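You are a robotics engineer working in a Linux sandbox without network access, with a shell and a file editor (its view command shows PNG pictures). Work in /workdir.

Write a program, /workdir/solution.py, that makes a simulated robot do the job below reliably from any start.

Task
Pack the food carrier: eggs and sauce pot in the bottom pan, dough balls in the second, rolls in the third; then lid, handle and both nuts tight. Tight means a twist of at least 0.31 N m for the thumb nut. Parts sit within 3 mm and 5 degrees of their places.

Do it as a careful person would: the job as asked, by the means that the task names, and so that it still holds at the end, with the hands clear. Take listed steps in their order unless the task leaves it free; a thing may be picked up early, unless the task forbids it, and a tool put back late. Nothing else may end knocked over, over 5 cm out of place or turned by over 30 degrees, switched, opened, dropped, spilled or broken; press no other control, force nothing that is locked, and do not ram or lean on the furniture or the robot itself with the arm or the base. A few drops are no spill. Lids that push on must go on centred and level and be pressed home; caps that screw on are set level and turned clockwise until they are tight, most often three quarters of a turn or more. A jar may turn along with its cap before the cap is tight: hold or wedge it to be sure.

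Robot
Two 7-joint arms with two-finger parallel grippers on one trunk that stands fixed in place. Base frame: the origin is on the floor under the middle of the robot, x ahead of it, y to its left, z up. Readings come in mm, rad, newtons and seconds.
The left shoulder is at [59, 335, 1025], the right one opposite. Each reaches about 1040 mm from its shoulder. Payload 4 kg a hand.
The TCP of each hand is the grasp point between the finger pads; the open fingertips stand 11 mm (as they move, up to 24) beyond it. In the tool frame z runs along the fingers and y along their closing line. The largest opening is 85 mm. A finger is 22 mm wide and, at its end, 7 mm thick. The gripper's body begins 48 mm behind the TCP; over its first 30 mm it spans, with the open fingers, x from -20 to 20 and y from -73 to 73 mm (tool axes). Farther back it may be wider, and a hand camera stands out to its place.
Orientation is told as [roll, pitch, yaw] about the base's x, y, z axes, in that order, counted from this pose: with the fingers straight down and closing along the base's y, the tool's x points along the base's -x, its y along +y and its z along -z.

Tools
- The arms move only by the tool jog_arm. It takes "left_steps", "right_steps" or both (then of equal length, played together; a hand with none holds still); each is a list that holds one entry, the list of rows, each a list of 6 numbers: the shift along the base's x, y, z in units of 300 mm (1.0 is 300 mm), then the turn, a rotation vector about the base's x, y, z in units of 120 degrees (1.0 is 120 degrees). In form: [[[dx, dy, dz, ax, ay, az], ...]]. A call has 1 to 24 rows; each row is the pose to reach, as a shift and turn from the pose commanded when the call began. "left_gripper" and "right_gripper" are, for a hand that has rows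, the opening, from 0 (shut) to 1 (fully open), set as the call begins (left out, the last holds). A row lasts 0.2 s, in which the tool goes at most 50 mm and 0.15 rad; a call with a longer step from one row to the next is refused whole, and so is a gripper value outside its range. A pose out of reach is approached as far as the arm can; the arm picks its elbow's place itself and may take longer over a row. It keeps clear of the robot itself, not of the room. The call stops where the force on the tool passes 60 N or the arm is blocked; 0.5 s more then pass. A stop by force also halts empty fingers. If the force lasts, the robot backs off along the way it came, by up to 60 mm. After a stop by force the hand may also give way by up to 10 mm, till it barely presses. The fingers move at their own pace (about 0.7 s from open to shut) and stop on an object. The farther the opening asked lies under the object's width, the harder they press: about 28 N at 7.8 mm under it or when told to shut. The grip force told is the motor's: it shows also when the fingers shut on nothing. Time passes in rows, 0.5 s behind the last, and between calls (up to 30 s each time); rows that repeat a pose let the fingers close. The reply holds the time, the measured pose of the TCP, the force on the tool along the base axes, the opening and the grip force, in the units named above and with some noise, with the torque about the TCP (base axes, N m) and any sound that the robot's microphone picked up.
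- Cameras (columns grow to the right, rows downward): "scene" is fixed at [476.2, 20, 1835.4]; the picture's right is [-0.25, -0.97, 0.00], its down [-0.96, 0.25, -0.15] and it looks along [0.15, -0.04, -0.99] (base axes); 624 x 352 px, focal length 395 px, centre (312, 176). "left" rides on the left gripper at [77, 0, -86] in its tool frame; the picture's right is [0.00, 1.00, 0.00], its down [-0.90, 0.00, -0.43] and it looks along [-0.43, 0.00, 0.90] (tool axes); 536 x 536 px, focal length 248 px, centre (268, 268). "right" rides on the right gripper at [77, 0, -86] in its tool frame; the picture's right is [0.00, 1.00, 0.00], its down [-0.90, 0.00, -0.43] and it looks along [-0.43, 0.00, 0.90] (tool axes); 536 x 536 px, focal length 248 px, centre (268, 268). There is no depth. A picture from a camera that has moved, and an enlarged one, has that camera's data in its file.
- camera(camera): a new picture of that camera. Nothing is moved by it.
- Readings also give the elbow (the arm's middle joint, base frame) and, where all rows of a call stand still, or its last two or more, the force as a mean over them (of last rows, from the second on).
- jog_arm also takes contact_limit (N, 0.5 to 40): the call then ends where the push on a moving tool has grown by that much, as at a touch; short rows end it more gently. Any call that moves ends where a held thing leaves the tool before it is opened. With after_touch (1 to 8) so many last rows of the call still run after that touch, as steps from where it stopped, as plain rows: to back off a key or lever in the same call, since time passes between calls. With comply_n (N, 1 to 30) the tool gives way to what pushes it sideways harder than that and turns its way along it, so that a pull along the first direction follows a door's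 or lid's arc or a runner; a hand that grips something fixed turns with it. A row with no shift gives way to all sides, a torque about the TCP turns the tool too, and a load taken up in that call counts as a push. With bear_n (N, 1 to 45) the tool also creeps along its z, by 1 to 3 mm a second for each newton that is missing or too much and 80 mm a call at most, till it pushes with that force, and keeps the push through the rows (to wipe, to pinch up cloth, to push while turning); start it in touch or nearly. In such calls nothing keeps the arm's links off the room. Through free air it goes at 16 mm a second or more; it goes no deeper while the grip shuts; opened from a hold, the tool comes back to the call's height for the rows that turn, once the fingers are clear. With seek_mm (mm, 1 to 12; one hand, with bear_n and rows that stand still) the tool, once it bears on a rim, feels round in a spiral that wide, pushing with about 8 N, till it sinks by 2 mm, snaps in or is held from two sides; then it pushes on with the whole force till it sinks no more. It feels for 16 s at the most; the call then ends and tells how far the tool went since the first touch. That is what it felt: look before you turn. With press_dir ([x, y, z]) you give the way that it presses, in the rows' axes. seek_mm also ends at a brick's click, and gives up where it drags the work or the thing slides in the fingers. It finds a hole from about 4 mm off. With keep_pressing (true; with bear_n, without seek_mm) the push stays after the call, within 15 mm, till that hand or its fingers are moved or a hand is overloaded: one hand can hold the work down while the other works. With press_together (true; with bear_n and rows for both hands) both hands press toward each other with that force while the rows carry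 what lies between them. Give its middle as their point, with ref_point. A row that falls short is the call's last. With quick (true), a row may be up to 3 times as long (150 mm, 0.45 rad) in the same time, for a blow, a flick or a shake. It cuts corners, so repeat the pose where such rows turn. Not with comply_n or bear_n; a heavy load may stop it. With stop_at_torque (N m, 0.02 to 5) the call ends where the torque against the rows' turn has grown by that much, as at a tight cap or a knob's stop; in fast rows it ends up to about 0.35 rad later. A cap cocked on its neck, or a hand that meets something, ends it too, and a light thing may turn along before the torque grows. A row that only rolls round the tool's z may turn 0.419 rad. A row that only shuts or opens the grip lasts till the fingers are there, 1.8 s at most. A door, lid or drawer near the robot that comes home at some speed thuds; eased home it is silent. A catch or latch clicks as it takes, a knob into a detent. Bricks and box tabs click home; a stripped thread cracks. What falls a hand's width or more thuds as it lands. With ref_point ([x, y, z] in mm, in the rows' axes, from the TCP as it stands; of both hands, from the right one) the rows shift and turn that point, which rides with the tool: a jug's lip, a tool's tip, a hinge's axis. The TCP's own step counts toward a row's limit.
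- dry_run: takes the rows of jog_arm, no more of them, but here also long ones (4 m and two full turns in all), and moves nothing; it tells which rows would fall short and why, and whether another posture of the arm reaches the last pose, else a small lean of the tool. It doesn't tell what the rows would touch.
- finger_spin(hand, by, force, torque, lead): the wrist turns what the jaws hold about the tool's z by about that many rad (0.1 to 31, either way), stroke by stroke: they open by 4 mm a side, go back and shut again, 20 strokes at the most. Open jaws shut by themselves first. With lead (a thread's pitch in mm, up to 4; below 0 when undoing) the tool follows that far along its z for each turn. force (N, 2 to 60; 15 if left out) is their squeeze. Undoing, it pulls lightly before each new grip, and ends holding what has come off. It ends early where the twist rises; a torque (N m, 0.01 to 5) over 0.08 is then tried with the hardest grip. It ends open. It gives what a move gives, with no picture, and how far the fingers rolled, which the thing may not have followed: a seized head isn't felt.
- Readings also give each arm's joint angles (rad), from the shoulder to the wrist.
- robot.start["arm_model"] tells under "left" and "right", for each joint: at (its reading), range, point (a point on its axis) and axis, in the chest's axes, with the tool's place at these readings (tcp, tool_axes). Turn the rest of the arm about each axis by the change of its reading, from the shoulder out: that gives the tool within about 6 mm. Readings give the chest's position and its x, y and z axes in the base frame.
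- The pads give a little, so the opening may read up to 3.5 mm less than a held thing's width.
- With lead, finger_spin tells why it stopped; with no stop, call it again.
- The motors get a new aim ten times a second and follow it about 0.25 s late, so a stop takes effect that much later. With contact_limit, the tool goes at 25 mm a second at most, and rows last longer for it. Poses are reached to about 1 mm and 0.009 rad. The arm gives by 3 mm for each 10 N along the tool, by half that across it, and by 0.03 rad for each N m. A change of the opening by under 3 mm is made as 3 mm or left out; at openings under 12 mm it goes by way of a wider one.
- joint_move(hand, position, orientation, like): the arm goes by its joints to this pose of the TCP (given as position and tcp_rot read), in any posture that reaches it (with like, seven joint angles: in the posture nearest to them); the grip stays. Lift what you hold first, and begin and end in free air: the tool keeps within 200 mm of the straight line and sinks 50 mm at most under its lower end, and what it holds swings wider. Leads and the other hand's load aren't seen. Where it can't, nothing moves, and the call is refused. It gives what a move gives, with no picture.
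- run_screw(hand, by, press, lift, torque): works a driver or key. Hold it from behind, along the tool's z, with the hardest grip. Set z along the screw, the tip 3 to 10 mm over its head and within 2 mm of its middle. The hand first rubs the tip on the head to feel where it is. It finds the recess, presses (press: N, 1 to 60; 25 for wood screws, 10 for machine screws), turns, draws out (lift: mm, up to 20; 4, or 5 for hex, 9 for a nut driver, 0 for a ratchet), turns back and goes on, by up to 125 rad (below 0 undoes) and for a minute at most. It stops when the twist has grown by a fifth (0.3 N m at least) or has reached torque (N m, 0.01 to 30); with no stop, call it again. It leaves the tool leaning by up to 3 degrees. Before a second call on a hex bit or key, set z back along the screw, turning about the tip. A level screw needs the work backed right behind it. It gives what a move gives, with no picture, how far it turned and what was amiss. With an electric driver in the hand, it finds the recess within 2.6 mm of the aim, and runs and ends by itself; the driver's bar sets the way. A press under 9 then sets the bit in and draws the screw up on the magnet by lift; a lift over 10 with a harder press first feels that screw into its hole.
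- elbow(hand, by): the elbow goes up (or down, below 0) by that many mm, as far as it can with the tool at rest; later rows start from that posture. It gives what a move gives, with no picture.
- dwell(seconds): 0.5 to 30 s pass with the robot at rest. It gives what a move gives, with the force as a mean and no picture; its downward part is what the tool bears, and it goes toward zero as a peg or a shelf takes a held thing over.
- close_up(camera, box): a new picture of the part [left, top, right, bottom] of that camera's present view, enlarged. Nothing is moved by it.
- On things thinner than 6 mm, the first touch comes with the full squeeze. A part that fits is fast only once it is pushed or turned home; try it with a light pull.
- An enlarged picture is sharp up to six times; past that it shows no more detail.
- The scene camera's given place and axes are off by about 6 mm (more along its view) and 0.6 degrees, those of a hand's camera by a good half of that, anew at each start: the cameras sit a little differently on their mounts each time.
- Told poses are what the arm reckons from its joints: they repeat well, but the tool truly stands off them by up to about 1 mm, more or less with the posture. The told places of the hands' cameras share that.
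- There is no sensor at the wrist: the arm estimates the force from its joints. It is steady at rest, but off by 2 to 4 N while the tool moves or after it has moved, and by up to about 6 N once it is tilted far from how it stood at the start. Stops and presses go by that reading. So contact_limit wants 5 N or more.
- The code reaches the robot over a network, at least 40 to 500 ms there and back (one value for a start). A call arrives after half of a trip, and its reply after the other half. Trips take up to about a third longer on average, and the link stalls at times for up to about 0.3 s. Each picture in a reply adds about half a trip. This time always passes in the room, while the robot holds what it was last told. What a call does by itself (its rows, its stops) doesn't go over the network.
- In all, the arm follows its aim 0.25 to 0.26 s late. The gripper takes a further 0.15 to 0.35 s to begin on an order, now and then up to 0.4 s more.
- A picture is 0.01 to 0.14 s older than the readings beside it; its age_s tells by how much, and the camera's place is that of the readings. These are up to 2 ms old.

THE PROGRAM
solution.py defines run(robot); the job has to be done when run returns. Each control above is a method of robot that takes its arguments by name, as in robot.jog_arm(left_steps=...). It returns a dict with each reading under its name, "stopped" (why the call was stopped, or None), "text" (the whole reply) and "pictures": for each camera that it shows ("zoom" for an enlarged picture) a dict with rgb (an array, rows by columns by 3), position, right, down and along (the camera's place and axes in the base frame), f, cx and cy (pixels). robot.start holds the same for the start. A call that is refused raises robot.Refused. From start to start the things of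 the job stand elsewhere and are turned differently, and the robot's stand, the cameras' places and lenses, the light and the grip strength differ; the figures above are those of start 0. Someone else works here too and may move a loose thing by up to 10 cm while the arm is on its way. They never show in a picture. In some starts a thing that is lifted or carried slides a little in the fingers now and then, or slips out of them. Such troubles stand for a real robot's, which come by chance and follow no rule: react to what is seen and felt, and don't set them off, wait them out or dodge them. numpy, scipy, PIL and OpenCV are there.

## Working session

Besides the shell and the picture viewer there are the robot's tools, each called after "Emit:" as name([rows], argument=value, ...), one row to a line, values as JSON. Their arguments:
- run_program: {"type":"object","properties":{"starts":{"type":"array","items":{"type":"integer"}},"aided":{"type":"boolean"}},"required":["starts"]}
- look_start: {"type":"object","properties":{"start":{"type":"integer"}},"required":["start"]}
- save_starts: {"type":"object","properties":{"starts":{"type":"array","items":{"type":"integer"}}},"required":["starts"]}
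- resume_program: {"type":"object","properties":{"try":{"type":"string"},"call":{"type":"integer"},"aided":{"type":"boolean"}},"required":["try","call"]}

Start 0 reads:
time_s: 0.0
left_position: [514.1, 177.8, 1041.4]
left_tcp_rot: [0.0, -0.002, 0.002]
left_ft_force: [0.0, 0.0, 0.0]
left_moment: [0.0, 0.0, 0.0]
left_finger_gap: 85.2
left_grip_force: 0.1
left_joint angles: [-0.262, 0.632, -1.091, 1.319, 0.553, 1.506, 2.365]
left_elbow: [294.0, 401.9, 1368.2]
right_position: [479.0, -257.2, 1045.1]
right_tcp_rot: [0.001, -0.002, -0.002]
right_ft_force: [0.0, 0.0, 0.0]
right_moment: [0.0, 0.0, 0.0]
right_finger_gap: 85.2
right_grip_force: 0.0
right_joint angles: [-0.6, 0.618, -1.347, 1.494, 0.602, 1.504, 2.398]
right_elbow: [251.0, -474.2, 1370.9]
chest position: [0.1, -0.1, 1024.8]
chest axes: [[1.0, -0.0004, 0.0], [0.0004, 1.0, 0.0], [0.0, 0.0, 1.0]]
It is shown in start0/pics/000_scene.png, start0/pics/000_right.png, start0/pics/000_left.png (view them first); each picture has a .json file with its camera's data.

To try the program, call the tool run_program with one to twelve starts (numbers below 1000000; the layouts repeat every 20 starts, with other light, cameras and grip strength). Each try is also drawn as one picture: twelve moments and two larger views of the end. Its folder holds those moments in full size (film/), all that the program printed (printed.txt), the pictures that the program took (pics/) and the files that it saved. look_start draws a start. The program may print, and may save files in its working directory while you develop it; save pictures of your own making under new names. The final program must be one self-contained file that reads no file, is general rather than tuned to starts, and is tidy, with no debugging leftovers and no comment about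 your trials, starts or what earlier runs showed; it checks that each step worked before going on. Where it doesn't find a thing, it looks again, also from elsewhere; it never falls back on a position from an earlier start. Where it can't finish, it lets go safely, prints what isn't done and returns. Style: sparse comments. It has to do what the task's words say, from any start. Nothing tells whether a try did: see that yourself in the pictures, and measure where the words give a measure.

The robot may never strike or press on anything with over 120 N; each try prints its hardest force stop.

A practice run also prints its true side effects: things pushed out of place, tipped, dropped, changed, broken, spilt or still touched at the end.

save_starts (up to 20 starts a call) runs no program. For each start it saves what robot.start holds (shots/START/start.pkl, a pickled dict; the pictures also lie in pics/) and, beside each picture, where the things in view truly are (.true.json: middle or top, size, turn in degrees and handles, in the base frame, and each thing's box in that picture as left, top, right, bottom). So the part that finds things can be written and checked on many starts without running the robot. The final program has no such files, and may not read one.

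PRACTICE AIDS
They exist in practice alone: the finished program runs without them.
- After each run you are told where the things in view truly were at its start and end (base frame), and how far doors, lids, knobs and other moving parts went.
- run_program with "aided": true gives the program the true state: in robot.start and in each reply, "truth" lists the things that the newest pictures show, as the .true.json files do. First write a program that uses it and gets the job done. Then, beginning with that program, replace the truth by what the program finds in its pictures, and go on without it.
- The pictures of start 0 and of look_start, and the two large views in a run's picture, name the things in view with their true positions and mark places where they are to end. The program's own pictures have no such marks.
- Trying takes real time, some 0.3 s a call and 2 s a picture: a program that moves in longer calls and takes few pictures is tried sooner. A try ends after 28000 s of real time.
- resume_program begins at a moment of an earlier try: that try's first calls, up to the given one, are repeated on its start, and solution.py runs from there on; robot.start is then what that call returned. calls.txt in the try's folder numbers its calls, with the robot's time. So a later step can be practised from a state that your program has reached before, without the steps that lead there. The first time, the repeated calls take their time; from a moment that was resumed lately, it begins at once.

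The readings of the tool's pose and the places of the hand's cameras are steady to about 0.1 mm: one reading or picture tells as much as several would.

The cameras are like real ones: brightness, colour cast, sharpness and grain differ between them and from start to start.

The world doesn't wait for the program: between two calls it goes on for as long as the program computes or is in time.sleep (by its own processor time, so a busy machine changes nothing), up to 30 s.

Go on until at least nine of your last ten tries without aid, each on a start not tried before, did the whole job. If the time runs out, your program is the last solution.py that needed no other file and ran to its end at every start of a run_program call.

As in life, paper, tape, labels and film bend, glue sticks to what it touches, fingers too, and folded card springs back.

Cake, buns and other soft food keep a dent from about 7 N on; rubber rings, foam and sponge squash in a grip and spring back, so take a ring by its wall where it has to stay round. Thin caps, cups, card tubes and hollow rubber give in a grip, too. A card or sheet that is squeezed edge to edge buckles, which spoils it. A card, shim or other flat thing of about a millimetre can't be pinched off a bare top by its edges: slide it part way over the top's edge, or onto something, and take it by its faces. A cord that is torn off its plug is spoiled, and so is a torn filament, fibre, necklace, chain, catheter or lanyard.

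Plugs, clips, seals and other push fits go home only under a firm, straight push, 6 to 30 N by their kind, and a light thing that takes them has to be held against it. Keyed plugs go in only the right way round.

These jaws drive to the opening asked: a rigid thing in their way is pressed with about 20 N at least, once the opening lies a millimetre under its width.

```bash
cd /workdir; ls -laR . | head -50; cat start0/pics/*.json; nproc; free -g; python3 -c "import cv2, scipy, numpy, PIL; print(cv2.__version__, scipy.__version__, numpy.__version__, PIL.__version__)"
```

```text
.:
total 16
drwxr-xr-x  4 agent agent 4096 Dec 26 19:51 .
drwxr-xr-x 22 root  root  4096 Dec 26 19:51 ..
drwxr-xr-x  2 agent agent 4096 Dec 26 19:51 pics
drwxr-xr-x  3 agent agent 4096 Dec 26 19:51 start0

./pics:
total 8
drwxr-xr-x 2 agent agent 4096 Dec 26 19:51 .
drwxr-xr-x 4 agent agent 4096 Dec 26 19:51 ..

./start0:
total 12
drwxr-xr-x 3 agent agent 4096 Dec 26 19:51 .
drwxr-xr-x 4 agent agent 4096 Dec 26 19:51 ..
drwxr-xr-x 2 agent agent 4096 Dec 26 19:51 pics

./start0/pics:
total 1120
drwxr-xr-x 2 agent agent   4096 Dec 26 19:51 .
drwxr-xr-x 3 agent agent   4096 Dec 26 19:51 ..
-rw-r--r-- 1 agent agent    193 Jan  1  1970 000_left.json
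-rw-r--r-- 1 agent agent 349105 Jan  1  1970 000_left.png
-rw-r--r-- 1 agent agent    193 Jan  1  1970 000_right.json
-rw-r--r-- 1 agent agent 450596 Jan  1  1970 000_right.png
-rw-r--r-- 1 agent agent    194 Jan  1  1970 000_scene.json
-rw-r--r-- 1 agent agent 317340 Jan  1  1970 000_scene.png
{"position": [439.2, 177.9, 1128.7], "right": [-0.0009, 1.0, 0.0006], "down": [0.9021, 0.0005, 0.4314], "along": [0.4314, 0.0009, -0.9021], "f": 248.2, "cx": 268.0, "cy": 268.0, "age_s": 0.096}{"position": [402.0, -256.8, 1130.7], "right": [0.002, 1.0, 0.0018], "down": [0.9021, -0.0026, 0.4316], "along": [0.4316, 0.0008, -0.9021], "f": 248.2, "cx": 268.0, "cy": 268.0, "age_s": 0.109}{"position": [476.2, 20.0, 1835.4], "right": [-0.2527, -0.9675, 0.0], "down": [-0.9566, 0.2498, -0.15], "along": [0.1452, -0.0379, -0.9887], "f": 395.2, "cx": 312.0, "cy": 176.0, "age_s": 0.112}2
               total        used        free      shared  buff/cache   available
Mem:               3           0           3           0           0           3
Swap:              0           0           0
4.12.0 1.16.1 2.3.5 12.3.0
```

View /workdir/start0/pics/000_scene.png

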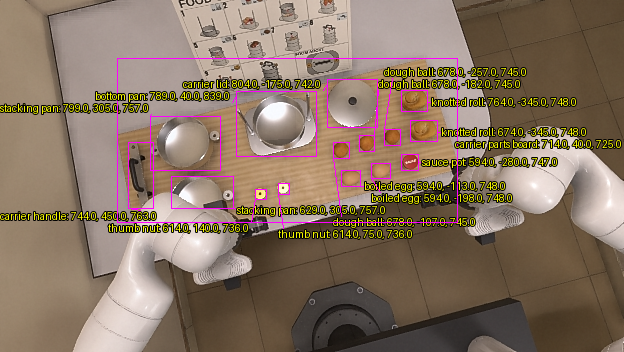

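View /workdir/start0/pics/000_right.png

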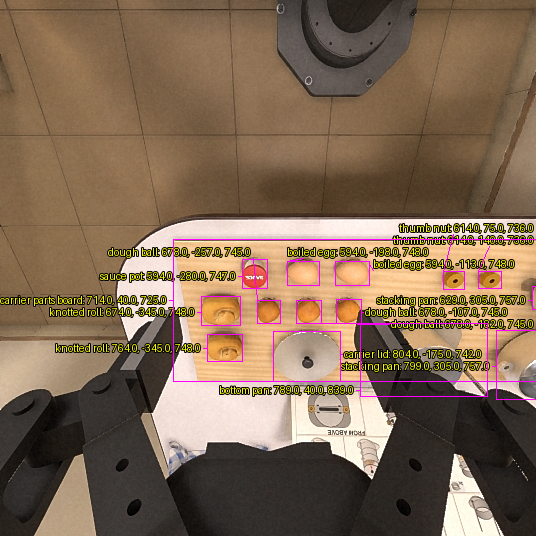

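View /workdir/start0/pics/000_left.png

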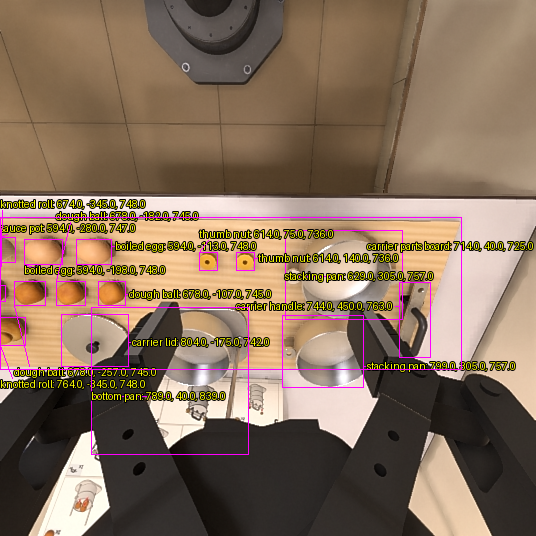

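Emit:
save_starts(starts=[0,1,2,3,4,5,6,7,8,9,10,11,12,13,14,15,16,17,18,19])

```text
shots/0: start.pkl, pics/000_scene.true.json, pics/000_right.true.json, pics/000_left.true.json
shots/1: start.pkl, pics/000_scene.true.json, pics/000_right.true.json, pics/000_left.true.json
shots/2: start.pkl, pics/000_scene.true.json, pics/000_right.true.json, pics/000_left.true.json
shots/3: start.pkl, pics/000_scene.true.json, pics/000_right.true.json, pics/000_left.true.json
shots/4: start.pkl, pics/000_scene.true.json, pics/000_right.true.json, pics/000_left.true.json
shots/5: start.pkl, pics/000_scene.true.json, pics/000_right.true.json, pics/000_left.true.json
shots/6: start.pkl, pics/000_scene.true.json, pics/000_right.true.json, pics/000_left.true.json
shots/7: start.pkl, pics/000_scene.true.json, pics/000_right.true.json, pics/000_left.true.json
shots/8: start.pkl, pics/000_scene.true.json, pics/000_right.true.json, pics/000_left.true.json
shots/9: start.pkl, pics/000_scene.true.json, pics/000_right.true.json, pics/000_left.true.json
shots/10: start.pkl, pics/000_scene.true.json, pics/000_right.true.json, pics/000_left.true.json
shots/11: start.pkl, pics/000_scene.true.json, pics/000_right.true.json, pics/000_left.true.json
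shots/12: start.pkl, pics/000_scene.true.json, pics/000_right.true.json, pics/000_left.true.json
shots/13: start.pkl, pics/000_scene.true.json, pics/000_right.true.json, pics/000_left.true.json
shots/14: start.pkl, pics/000_scene.true.json, pics/000_right.true.json, pics/000_left.true.json
shots/15: start.pkl, pics/000_scene.true.json, pics/000_right.true.json, pics/000_left.true.json
shots/16: start.pkl, pics/000_scene.true.json, pics/000_right.true.json, pics/000_left.true.json
shots/17: start.pkl, pics/000_scene.true.json, pics/000_right.true.json, pics/000_left.true.json
shots/18: start.pkl, pics/000_scene.true.json, pics/000_right.true.json, pics/000_left.true.json
shots/19: start.pkl, pics/000_scene.true.json, pics/000_right.true.json, pics/000_left.true.json
```

```bash
cd /workdir; ls shots/0/pics; python3 -c "
import json
d=json.load(open('shots/0/pics/000_scene.true.json'))
print(type(d))
for t in (d if isinstance(d,list) else d.items()): print(t)
import pickle
s=pickle.load(open('shots/0/start.pkl','rb'))
for k,v in s.items():
    if k!='pictures': print(k, ':', v)
for k,v in s['pictures'].items(): print(k,{a:(b if a!='rgb' else b.shape) for a,b in v.items()})
"
```

```text
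000_left.json
000_left.png
000_left.true.json
000_right.json
000_right.png
000_right.true.json
000_scene.json
000_scene.png
000_scene.true.json
<class 'dict'>
('time_s', 0.0)
('things', [{'name': 'stacking pan', 'centre': [629.0, 305.0, 757.0], 'size': [193.0, 140.0, 58.0], 'yaw': -90.0, 'tilt': 0, 'foot_top_z': [728.0, 786.0], 'box': [171, 176, 233, 208]}, {'name': 'stacking pan', 'centre': [799.0, 305.0, 757.0], 'size': [193.0, 140.0, 58.0], 'yaw': -90.0, 'tilt': 0, 'foot_top_z': [728.0, 786.0], 'box': [150, 116, 220, 170]}, {'name': 'boiled egg', 'centre': [594.0, -113.0, 748.0], 'size': [55.0, 42.0, 42.0], 'yaw': -88.0, 'tilt': 8, 'foot_top_z': [724.0, 773.0], 'box': [341, 170, 360, 186]}, {'name': 'boiled egg', 'centre': [594.0, -198.0, 748.0], 'size': [55.0, 42.0, 42.0], 'yaw': -88.0, 'tilt': 8, 'foot_top_z': [724.0, 773.0], 'box': [371, 163, 390, 178]}, {'name': 'sauce pot', 'centre': [594.0, -280.0, 747.0], 'size': [42.0, 42.0, 39.0], 'yaw': -90.0, 'tilt': 0, 'foot_top_z': [728.0, 767.0], 'box': [401, 154, 418, 170]}, {'name': 'dough ball', 'centre': [678.0, -107.0, 745.0], 'size': [44.0, 43.0, 40.0], 'yaw': -84.0, 'tilt': 18, 'foot_top_z': [717.0, 773.0], 'box': [333, 142, 349, 158]}, {'name': 'dough ball', 'centre': [678.0, -182.0, 745.0], 'size': [44.0, 43.0, 40.0], 'yaw': -84.0, 'tilt': 18, 'foot_top_z': [717.0, 773.0], 'box': [359, 135, 374, 151]}, {'name': 'dough ball', 'centre': [678.0, -257.0, 745.0], 'size': [44.0, 43.0, 40.0], 'yaw': -84.0, 'tilt': 18, 'foot_top_z': [717.0, 773.0], 'box': [384, 129, 400, 145]}, {'name': 'knotted roll', 'centre': [674.0, -345.0, 748.0], 'size': [71.0, 54.0, 40.0], 'yaw': -90.0, 'tilt': 0, 'foot_top_z': [728.0, 768.0], 'box': [410, 120, 437, 141]}, {'name': 'knotted roll', 'centre': [764.0, -345.0, 748.0], 'size': [71.0,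 54.0, 40.0], 'yaw': -90.0, 'tilt': 0, 'foot_top_z': [728.0, 768.0], 'box': [401, 90, 427, 111]}, {'name': 'carrier lid', 'centre': [804.0, -175.0, 742.0], 'size': [142.0, 142.0, 28.0], 'yaw': -90.0, 'tilt': 0, 'foot_top_z': [728.0, 756.0], 'handles': [[804.0, -175.0, 752.0]], 'box': [327, 79, 377, 127]}, {'name': 'carrier handle', 'centre': [744.0, 450.0, 763.0], 'size': [194.0, 34.0, 69.0], 'yaw': 0.0, 'tilt': 0, 'foot_top_z': [728.0, 797.0], 'handles': [[744.0, 450.0, 788.0]], 'box': [128, 142, 153, 208]}, {'name': 'thumb nut', 'centre': [614.0, 140.0, 736.0], 'size': [30.0, 30.0, 16.0], 'yaw': -90.0, 'tilt': 0, 'foot_top_z': [728.0, 744.0], 'box': [255, 189, 266, 199]}, {'name': 'thumb nut', 'centre': [614.0, 75.0, 736.0], 'size': [30.0, 30.0, 16.0], 'yaw': -90.0, 'tilt': 0, 'foot_top_z': [728.0, 744.0], 'box': [278, 183, 289, 194]}, {'name': 'carrier parts board', 'centre': [714.0, 40.0, 725.0], 'size': [920.0, 340.0, 11.0], 'yaw': -90.0, 'tilt': 0, 'foot_top_z': [720.0, 731.0], 'box': [117, 58, 457, 222]}, {'name': 'bottom pan', 'centre': [789.0, 40.0, 839.0], 'size': [196.0, 144.0, 221.0], 'yaw': -90.0, 'tilt': 0, 'foot_top_z': [728.0, 949.0], 'box': [236, 91, 316, 156]}])
stopped : None
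text : time_s: 0.0
left_position: [514.1, 177.8, 1041.4]
left_tcp_rot: [0.0, -0.002, 0.002]
left_ft_force: [0.0, 0.0, 0.0]
left_moment: [0.0, 0.0, 0.0]
left_finger_gap: 85.2
left_grip_force: 0.1
left_joint angles: [-0.262, 0.632, -1.091, 1.319, 0.553, 1.506, 2.365]
left_elbow: [294.0, 401.9, 1368.2]
right_position: [479.0, -257.2, 1045.1]
right_tcp_rot: [0.001, -0.002, -0.002]
right_ft_force: [0.0, 0.0, 0.0]
right_moment: [0.0, 0.0, 0.0]
right_finger_gap: 85.2
right_grip_force: 0.0
right_joint angles: [-0.6, 0.618, -1.347, 1.494, 0.602, 1.504, 2.398]
right_elbow: [251.0, -474.2, 1370.9]
chest position: [0.1, -0.1, 1024.8]
chest axes: [[1.0, -0.0004, 0.0], [0.0004, 1.0, 0.0], [0.0, 0.0, 1.0]]
time_s : 0.0
left_position : [514.1, 177.8, 1041.4]
left_tcp_rot : [0.0, -0.002, 0.002]
left_ft_force : [0.0, 0.0, 0.0]
left_moment : [0.0, 0.0, 0.0]
left_finger_gap : 85.2
left_grip_force : 0.1
left_joint angles : [-0.262, 0.632, -1.091, 1.319, 0.553, 1.506, 2.365]
left_elbow : [294.0, 401.9, 1368.2]
right_position : [479.0, -257.2, 1045.1]
right_tcp_rot : [0.001, -0.002, -0.002]
right_ft_force : [0.0, 0.0, 0.0]
right_moment : [0.0, 0.0, 0.0]
right_finger_gap : 85.2
right_grip_force : 0.0
right_joint angles : [-0.6, 0.618, -1.347, 1.494, 0.602, 1.504, 2.398]
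right_elbow : [251.0, -474.2, 1370.9]
chest position : [0.1, -0.1, 1024.8]
chest axes : [[1.0, -0.0004, 0.0], [0.0004, 1.0, 0.0], [0.0, 0.0, 1.0]]
arm_model : {'left': {'at': [-0.26267, 0.63233, -1.09135, 1.31964, 0.55397, 1.50604, 2.36475], 'range': [[-3.05433, 3.05433], [-2.19911, 2.19911], [-3.05433, 3.05433], [0.03491, 2.53073], [-3.05433, 3.05433], [-2.04204, 2.04204], [-3.05433, 3.05433]], 'point': [[60.0, 330.0, -128.4], [58.6, 335.2, 0.0], [177.0, 373.6, 169.7], [293.5, 401.9, 342.7], [438.4, 252.3, 332.8], [513.8, 178.2, 326.1], [514.0, 178.1, 158.6]], 'axis': [[0.0, 0.0, -1.0], [-0.2596, 0.9657, 0.0], [0.5708, 0.1534, 0.8066], [0.5714, 0.6313, -0.5244], [0.713, -0.6982, -0.0636], [0.6997, 0.7144, 0.0008], [0.0013, -0.0002, -1.0]], 'slides': [False, False, False, False, False, False, False], 'tcp': [514.1, 178.0, 16.6], 'tool_axes': [[-1.0, -0.002, -0.0013], [-0.002, 1.0, -0.0002], [0.0013, -0.0002, -1.0]]}, 'right': {'at': [-0.60109, 0.6175, -1.3467, 1.49365, 0.60161, 1.5036, 2.39878], 'range': [[-3.05433, 3.05433], [-2.19911, 2.19911], [-3.05433, 3.05433], [0.03491, 2.53073], [-3.05433, 3.05433], [-2.04204, 2.04204], [-3.05433, 3.05433]], 'point': [[60.0, -330.0, -128.4], [57.0, -334.4, 0.0], [153.8, -408.6, 171.5], [250.9, -473.5, 346.6], [400.8, -328.9, 336.6], [478.7, -257.3, 329.7], [478.8, -257.0, 162.2]], 'axis': [[0.0, 0.0, 1.0], [0.5655, 0.8247, 0.0], [-0.4776, 0.3275, -0.8153], [-0.5299, 0.6328, 0.5646], [-0.7356, -0.6743, 0.0654], [-0.6757, 0.7371, -0.0003], [-0.0015, -0.0009, 1.0]], 'slides': [False, False, False, False, False, False, False], 'tcp': [479.0, -256.9, 20.2], 'tool_axes': [[-1.0, 0.0009, -0.0015], [0.0009, 1.0, 0.001], [0.0015, 0.0009, -1.0]]}}
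scene {'position': array([ 476.2,   20. , 1835.4]), 'right': array([-0.2527, -0.9675,  0.    ]), 'down': array([-0.9566,  0.2498, -0.15  ]), 'along': array([ 0.1452, -0.0379, -0.9887]), 'f': 395.2, 'cx': 312.0, 'cy': 176.0, 'age_s': 0.112, 'rgb': (352, 624, 3)}
right {'position': array([ 402. , -256.8, 1130.7]), 'right': array([0.002 , 1.    , 0.0018]), 'down': array([ 0.9021, -0.0026,  0.4316]), 'along': array([ 4.316e-01,  8.000e-04, -9.021e-01]), 'f': 248.2, 'cx': 268.0, 'cy': 268.0, 'age_s': 0.109, 'rgb': (536, 536, 3)}
left {'position': array([ 439.2,  177.9, 1128.7]), 'right': array([-9.e-04,  1.e+00,  6.e-04]), 'down': array([9.021e-01, 5.000e-04, 4.314e-01]), 'along': array([ 4.314e-01,  9.000e-04, -9.021e-01]), 'f': 248.2, 'cx': 268.0, 'cy': 268.0, 'age_s': 0.096, 'rgb': (536, 536, 3)}
```

```bash
cd /workdir; mkdir -p tmp; python3 -c "
from PIL import Image
W=Image.new('RGB',(624*3,352*4))
for i in range(12):
    W.paste(Image.open(f'shots/{i}/pics/000_scene.png'),((i%3)*624,(i//3)*352))
W.save('tmp/m1.png')
W=Image.new('RGB',(624*3,352*3))
for i in range(8):
    W.paste(Image.open(f'shots/{i+12}/pics/000_scene.png'),((i%3)*624,(i//3)*352))
W.save('tmp/m2.png')
"
```

```text
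(no output)
```

View /workdir/tmp/m1.png

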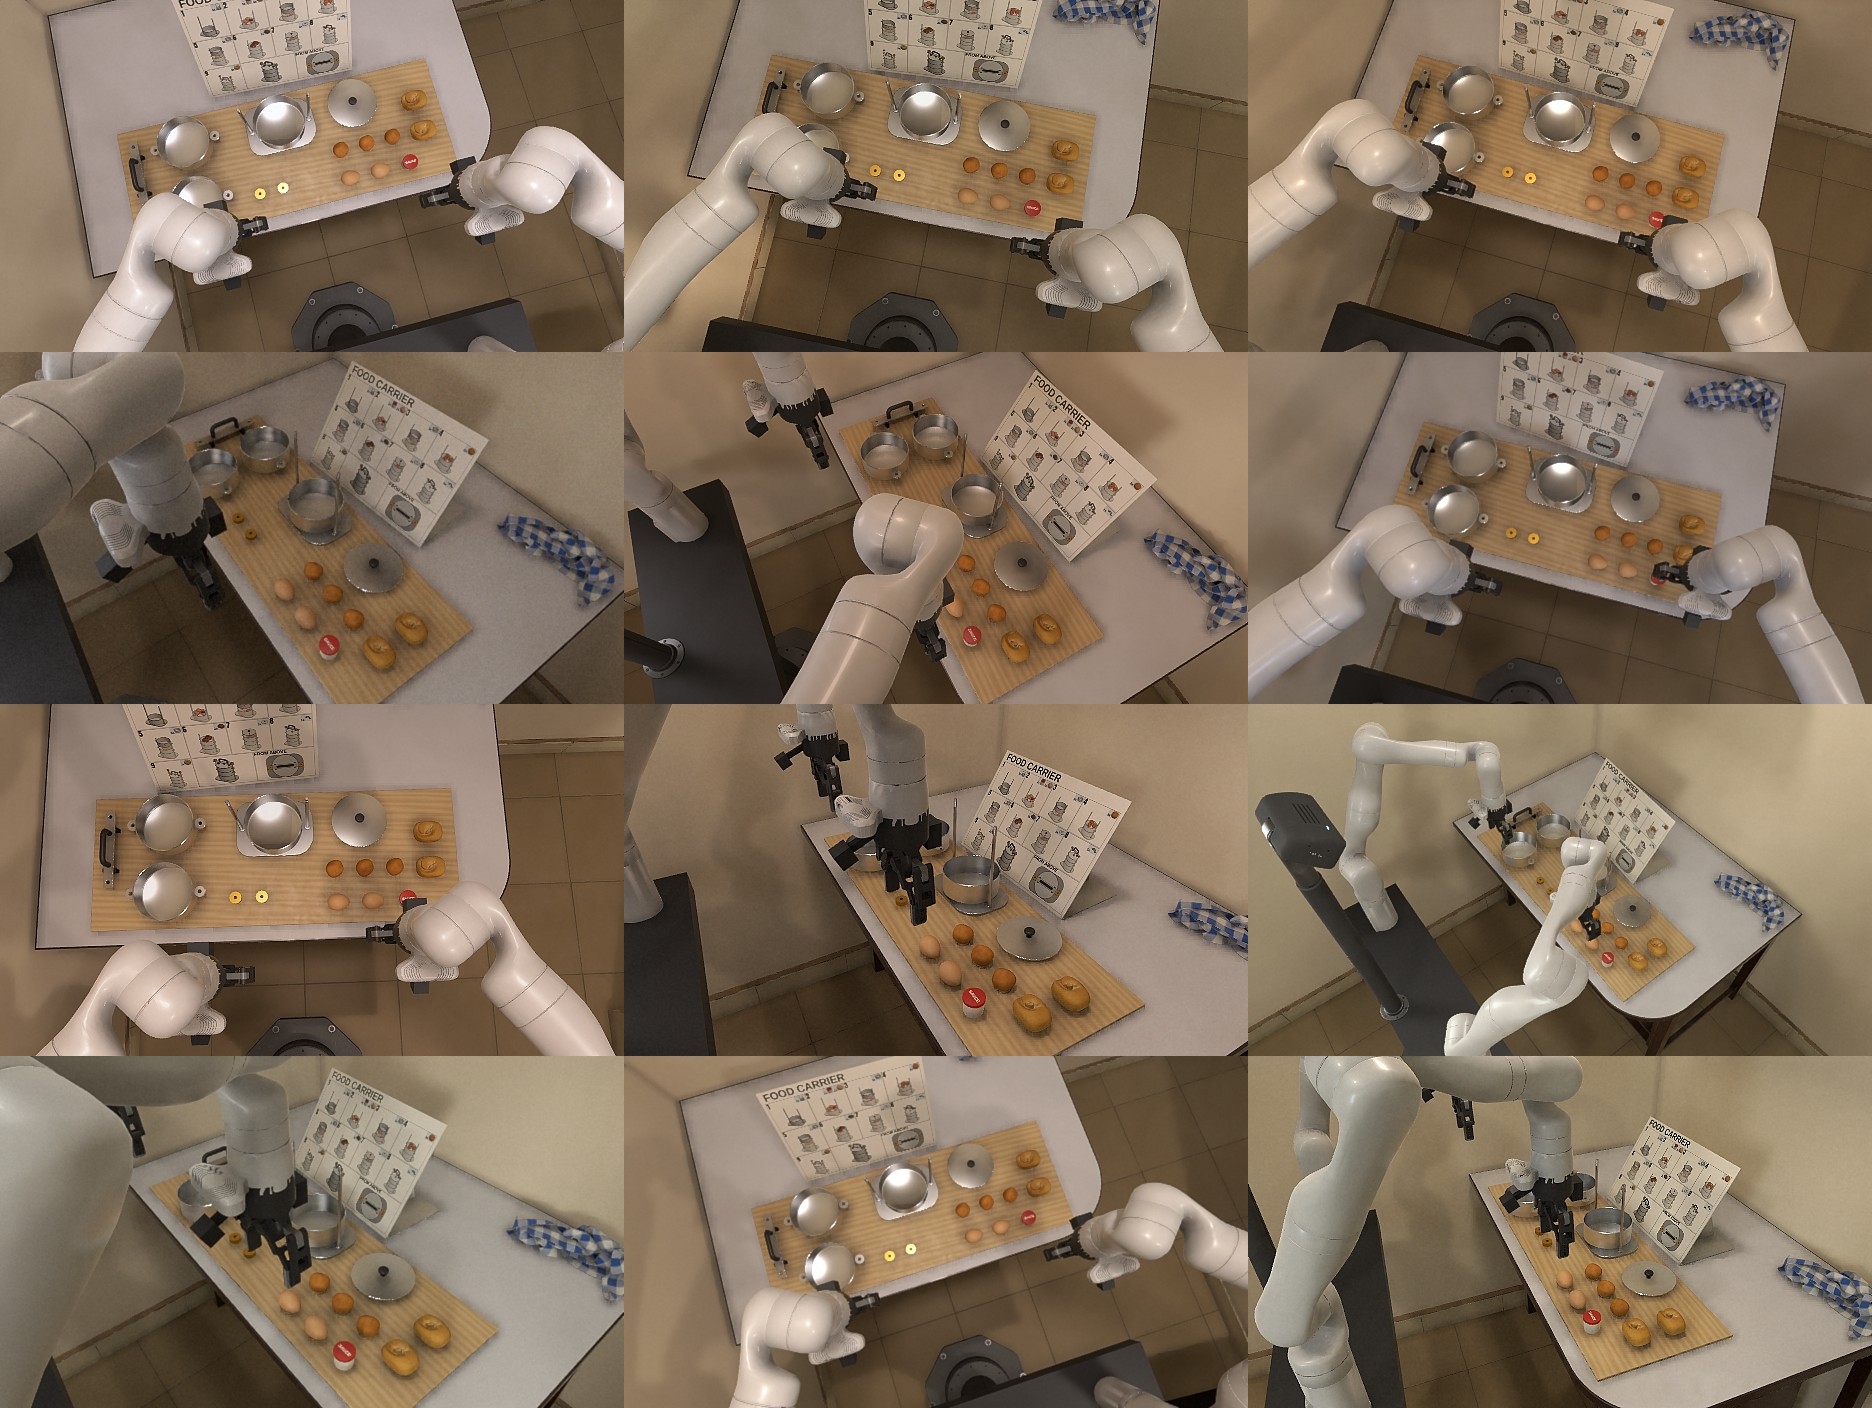

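View /workdir/tmp/m2.png

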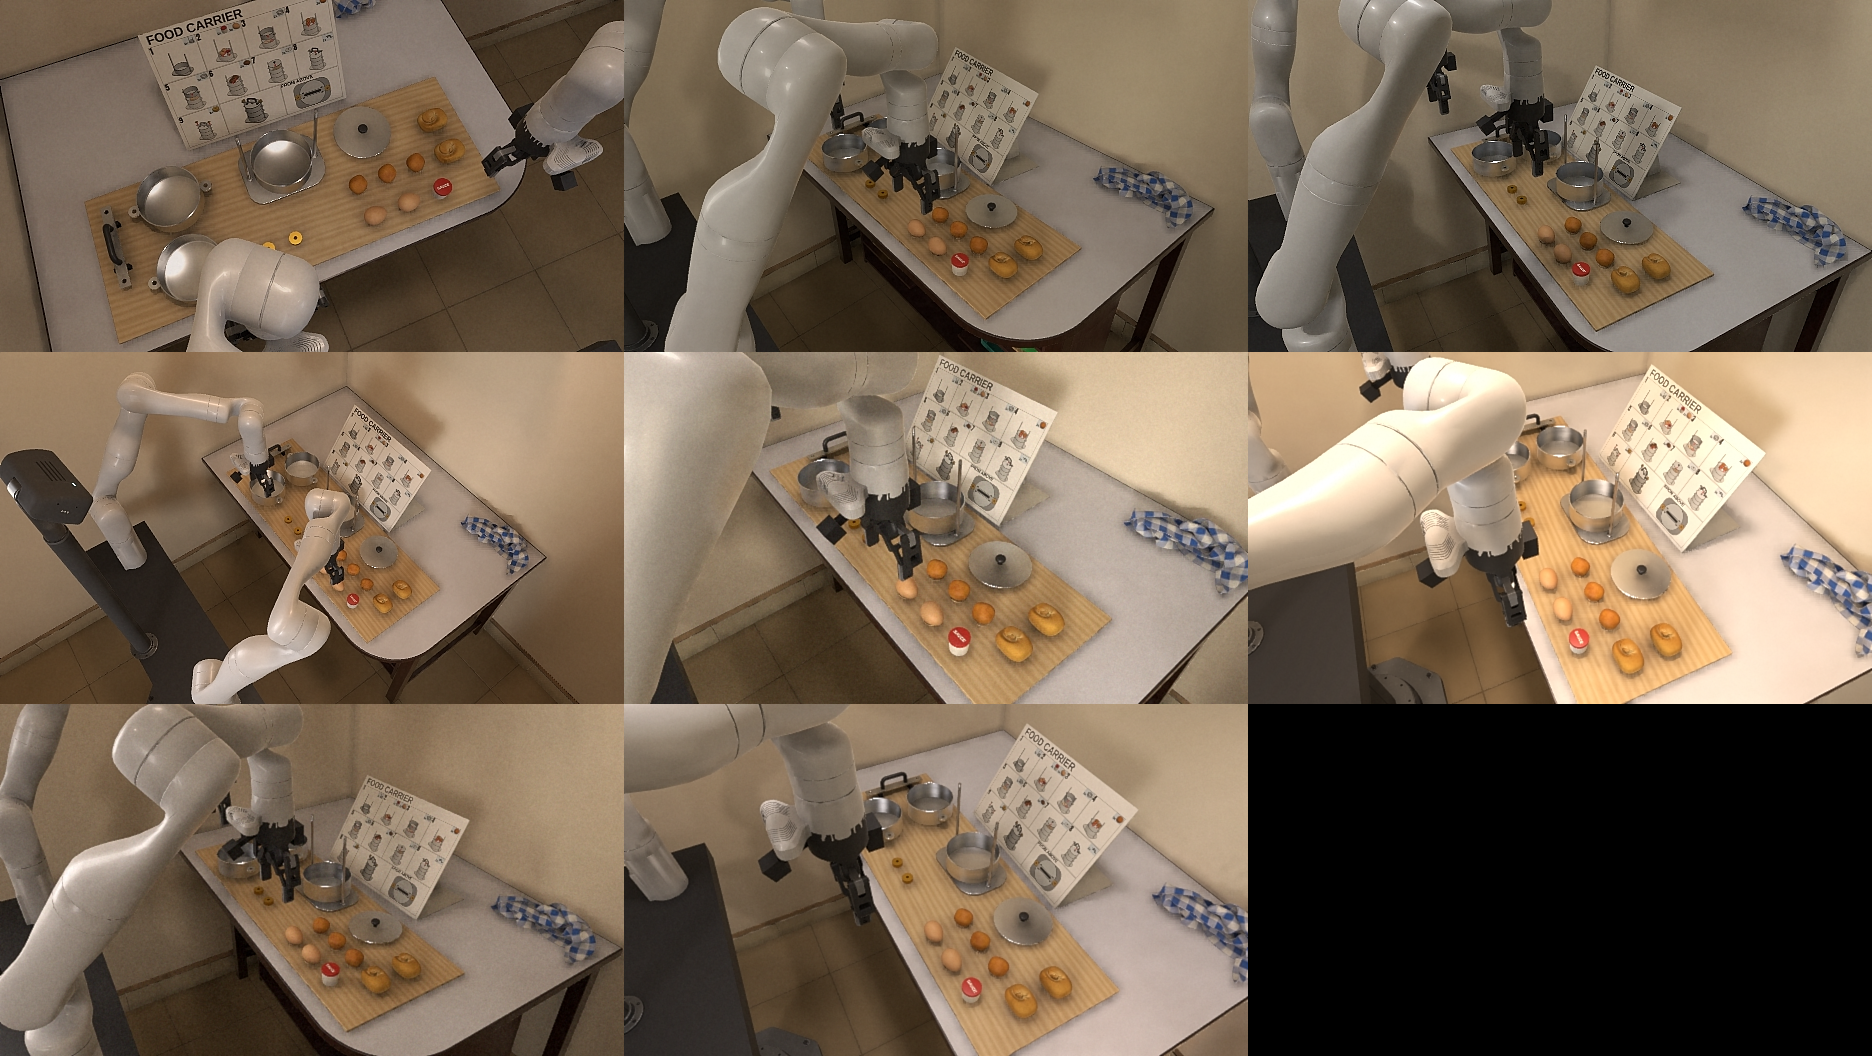

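```bash
cd /workdir; cat > tmp/tab.py <<'E'
import json, pickle, numpy as np
from collections import defaultdict
for i in range(20):
    things={}
    for c in ['scene','left','right']:
        for t in json.load(open(f'shots/{i}/pics/000_{c}.true.json'))['things']:
            things[(t['name'],tuple(t['centre']))]=t
    s=pickle.load(open(f'shots/{i}/start.pkl','rb'))
    b=[t for t in things.values() if t['name']=='carrier parts board'][0]
    print(i,'board',b['centre'],b['yaw'],b['foot_top_z'],'chest',s['chest position'],'L',s['left_position'],s['left_tcp_rot'],'R',s['right_position'], 'f',s['pictures']['left']['f'],s['pictures']['right']['f'], len(things))
    a=np.radians(b['yaw']+90); R=np.array([[np.cos(a),np.sin(a)],[-np.sin(a),np.cos(a)]])
    out=[]
    for t in sorted(things.values(),key=lambda t:(t['name'],t['centre'][1])):
        if t is b: continue
        p=R@(np.array(t['centre'][:2])-b['centre'][:2])
        out.append(f"{t['name'].split()[-1]}({p[0]:.0f},{p[1]:.0f},{t['yaw']-b['yaw']:.0f})")
    print('    ',' '.join(out))
E
python3 tmp/tab.py
```

```text
0 board [714.0, 40.0, 725.0] -90.0 [720.0, 731.0] chest [0.1, -0.1, 1024.8] L [514.1, 177.8, 1041.4] [0.0, -0.002, 0.002] R [479.0, -257.2, 1045.1] f 248.2 248.2 16
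     egg(-120,-238,2) egg(-120,-153,2) pan(75,0,0) handle(30,410,90) lid(90,-215,0) ball(-36,-297,6) ball(-36,-222,6) ball(-36,-147,6) roll(-40,-385,0) roll(50,-385,0) pot(-120,-320,0) pan(-85,265,0) pan(85,265,0) nut(-100,35,0) nut(-100,100,0)
1 board [714.0, 40.0, 725.0] -90.0 [720.0, 731.0] chest [-0.2, -0.1, 1024.9] L [524.0, 143.8, 1035.7] [0.0, 0.0, -0.002] R [481.2, -252.6, 1069.3] f 248.2 248.2 16
     egg(-120,-238,2) egg(-120,-153,2) pan(75,0,0) handle(30,410,90) lid(90,-215,0) ball(-36,-297,6) ball(-36,-222,6) ball(-36,-147,6) roll(-40,-385,0) roll(50,-385,0) pot(-120,-320,0) pan(-85,265,0) pan(85,265,0) nut(-100,35,0) nut(-100,100,0)
2 board [714.0, 40.0, 725.0] -90.0 [720.0, 731.0] chest [-0.1, -0.0, 1024.6] L [506.0, 198.3, 1054.0] [-0.003, 0.002, 0.002] R [494.7, -225.2, 1061.5] f 248.2 248.2 16
     egg(-120,-238,2) egg(-120,-153,2) pan(75,0,0) handle(30,410,90) lid(90,-215,0) ball(-36,-297,6) ball(-36,-222,6) ball(-36,-147,6) roll(-40,-385,0) roll(50,-385,0) pot(-120,-320,0) pan(-85,265,0) pan(85,265,0) nut(-100,35,0) nut(-100,100,0)Traceback (most recent call last):
  File "/workdir/tmp/tab.py", line 9, in <module>
    b=[t for t in things.values() if t['name']=='carrier parts board'][0]
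      ~~~~~~~~~~~~~~~~~~~~~~~~~~~~~~~~~~~~~~~~~~~~~~~~~~~~~~~~~~~~~~~~^^^
IndexError: list index out of range
```

Emit:
look_start(start=12)

```text
time_s: 0.0
left_position: [429.8, 162.8, 1054.4]
left_tcp_rot: [0.0, 0.0, 0.0]
left_ft_force: [0.0, 0.0, 0.0]
left_moment: [0.0, 0.0, 0.0]
left_finger_gap: 85.3
left_grip_force: 0.1
left_joint angles: [-0.204, 0.354, -0.88, 1.534, 0.276, 1.382, 2.445]
left_elbow: [196.9, 366.0, 1420.9]
right_position: [535.2, -326.8, 992.8]
right_tcp_rot: [0.0, -0.002, 0.0]
right_ft_force: [0.0, 0.0, 0.0]
right_moment: [0.0, 0.0, 0.0]
right_finger_gap: 85.3
right_grip_force: 0.1
right_joint angles: [-0.611, 0.688, -1.126, 1.443, 0.621, 1.395, 2.611]
right_elbow: [269.9, -488.1, 1352.9]
chest position: [0.1, -0.0, 1024.7]
chest axes: [[1.0, -0.0004, 0.0], [0.0004, 1.0, 0.0], [0.0, 0.0, 1.0]]
pictures: runs/002_start12/pics/000_scene.png, runs/002_start12/pics/000_right.png, runs/002_start12/pics/000_left.png
```

```bash
cd /workdir; cat > tmp/tab.py <<'E'
import json, pickle, numpy as np
from collections import defaultdict
for i in range(20):
    things={}
    for c in ['scene','left','right']:
        for t in json.load(open(f'shots/{i}/pics/000_{c}.true.json'))['things']:
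            things[(t['name'],tuple(t['centre']))]=t
    s=pickle.load(open(f'shots/{i}/start.pkl','rb'))
    b=[t for t in things.values() if t['name']=='bottom pan'][0]
    print(i,'pan',b['centre'],b['yaw'],b['foot_top_z'],'chest',s['chest position'],'L',s['left_position'],'R',s['right_position'], 'f',s['pictures']['left']['f'],s['pictures']['right']['f'], len(things))
    a=np.radians(b['yaw']+90); R=np.array([[np.cos(a),np.sin(a)],[-np.sin(a),np.cos(a)]])
    out=[]
    for t in sorted(things.values(),key=lambda t:(t['name'],t['centre'][1])):
        if t is b: continue
        p=R@(np.array(t['centre'][:2])-b['centre'][:2])
        out.append(f"{t['name'].split()[-1]}({p[0]:.0f},{p[1]:.0f},{t['yaw']-b['yaw']:.0f})")
    print('    ',' '.join(out))
E
python3 tmp/tab.py
```

```text
0 pan [789.0, 40.0, 839.0] -90.0 [728.0, 949.0] chest [0.1, -0.1, 1024.8] L [514.1, 177.8, 1041.4] R [479.0, -257.2, 1045.1] f 248.2 248.2 16
     egg(-195,-238,2) egg(-195,-153,2) handle(-45,410,90) lid(15,-215,0) board(-75,0,0) ball(-111,-297,6) ball(-111,-222,6) ball(-111,-147,6) roll(-115,-385,0) roll(-25,-385,0) pot(-195,-320,0) pan(-160,265,0) pan(10,265,0) nut(-175,35,0) nut(-175,100,0)
1 pan [789.0, 40.0, 839.0] -90.0 [728.0, 949.0] chest [-0.2, -0.1, 1024.9] L [524.0, 143.8, 1035.7] R [481.2, -252.6, 1069.3] f 248.2 248.2 16
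     egg(-195,-238,2) egg(-195,-153,2) handle(-45,410,90) lid(15,-215,0) board(-75,0,0) ball(-111,-297,6) ball(-111,-222,6) ball(-111,-147,6) roll(-115,-385,0) roll(-25,-385,0) pot(-195,-320,0) pan(-160,265,0) pan(10,265,0) nut(-175,35,0) nut(-175,100,0)
2 pan [789.0, 40.0, 839.0] -90.0 [728.0, 949.0] chest [-0.1, -0.0, 1024.6] L [506.0, 198.3, 1054.0] R [494.7, -225.2, 1061.5] f 248.2 248.2 16
     egg(-195,-238,2) egg(-195,-153,2) handle(-45,410,90) lid(15,-215,0) board(-75,0,0) ball(-111,-297,6) ball(-111,-222,6) ball(-111,-147,6) roll(-115,-385,0) roll(-25,-385,0) pot(-195,-320,0) pan(-160,265,0) pan(10,265,0) nut(-175,35,0) nut(-175,100,0)Traceback (most recent call last):
  File "/workdir/tmp/tab.py", line 9, in <module>
    b=[t for t in things.values() if t['name']=='bottom pan'][0]
      ~~~~~~~~~~~~~~~~~~~~~~~~~~~~~~~~~~~~~~~~~~~~~~~~~~~~~~~^^^
IndexError: list index out of range
```

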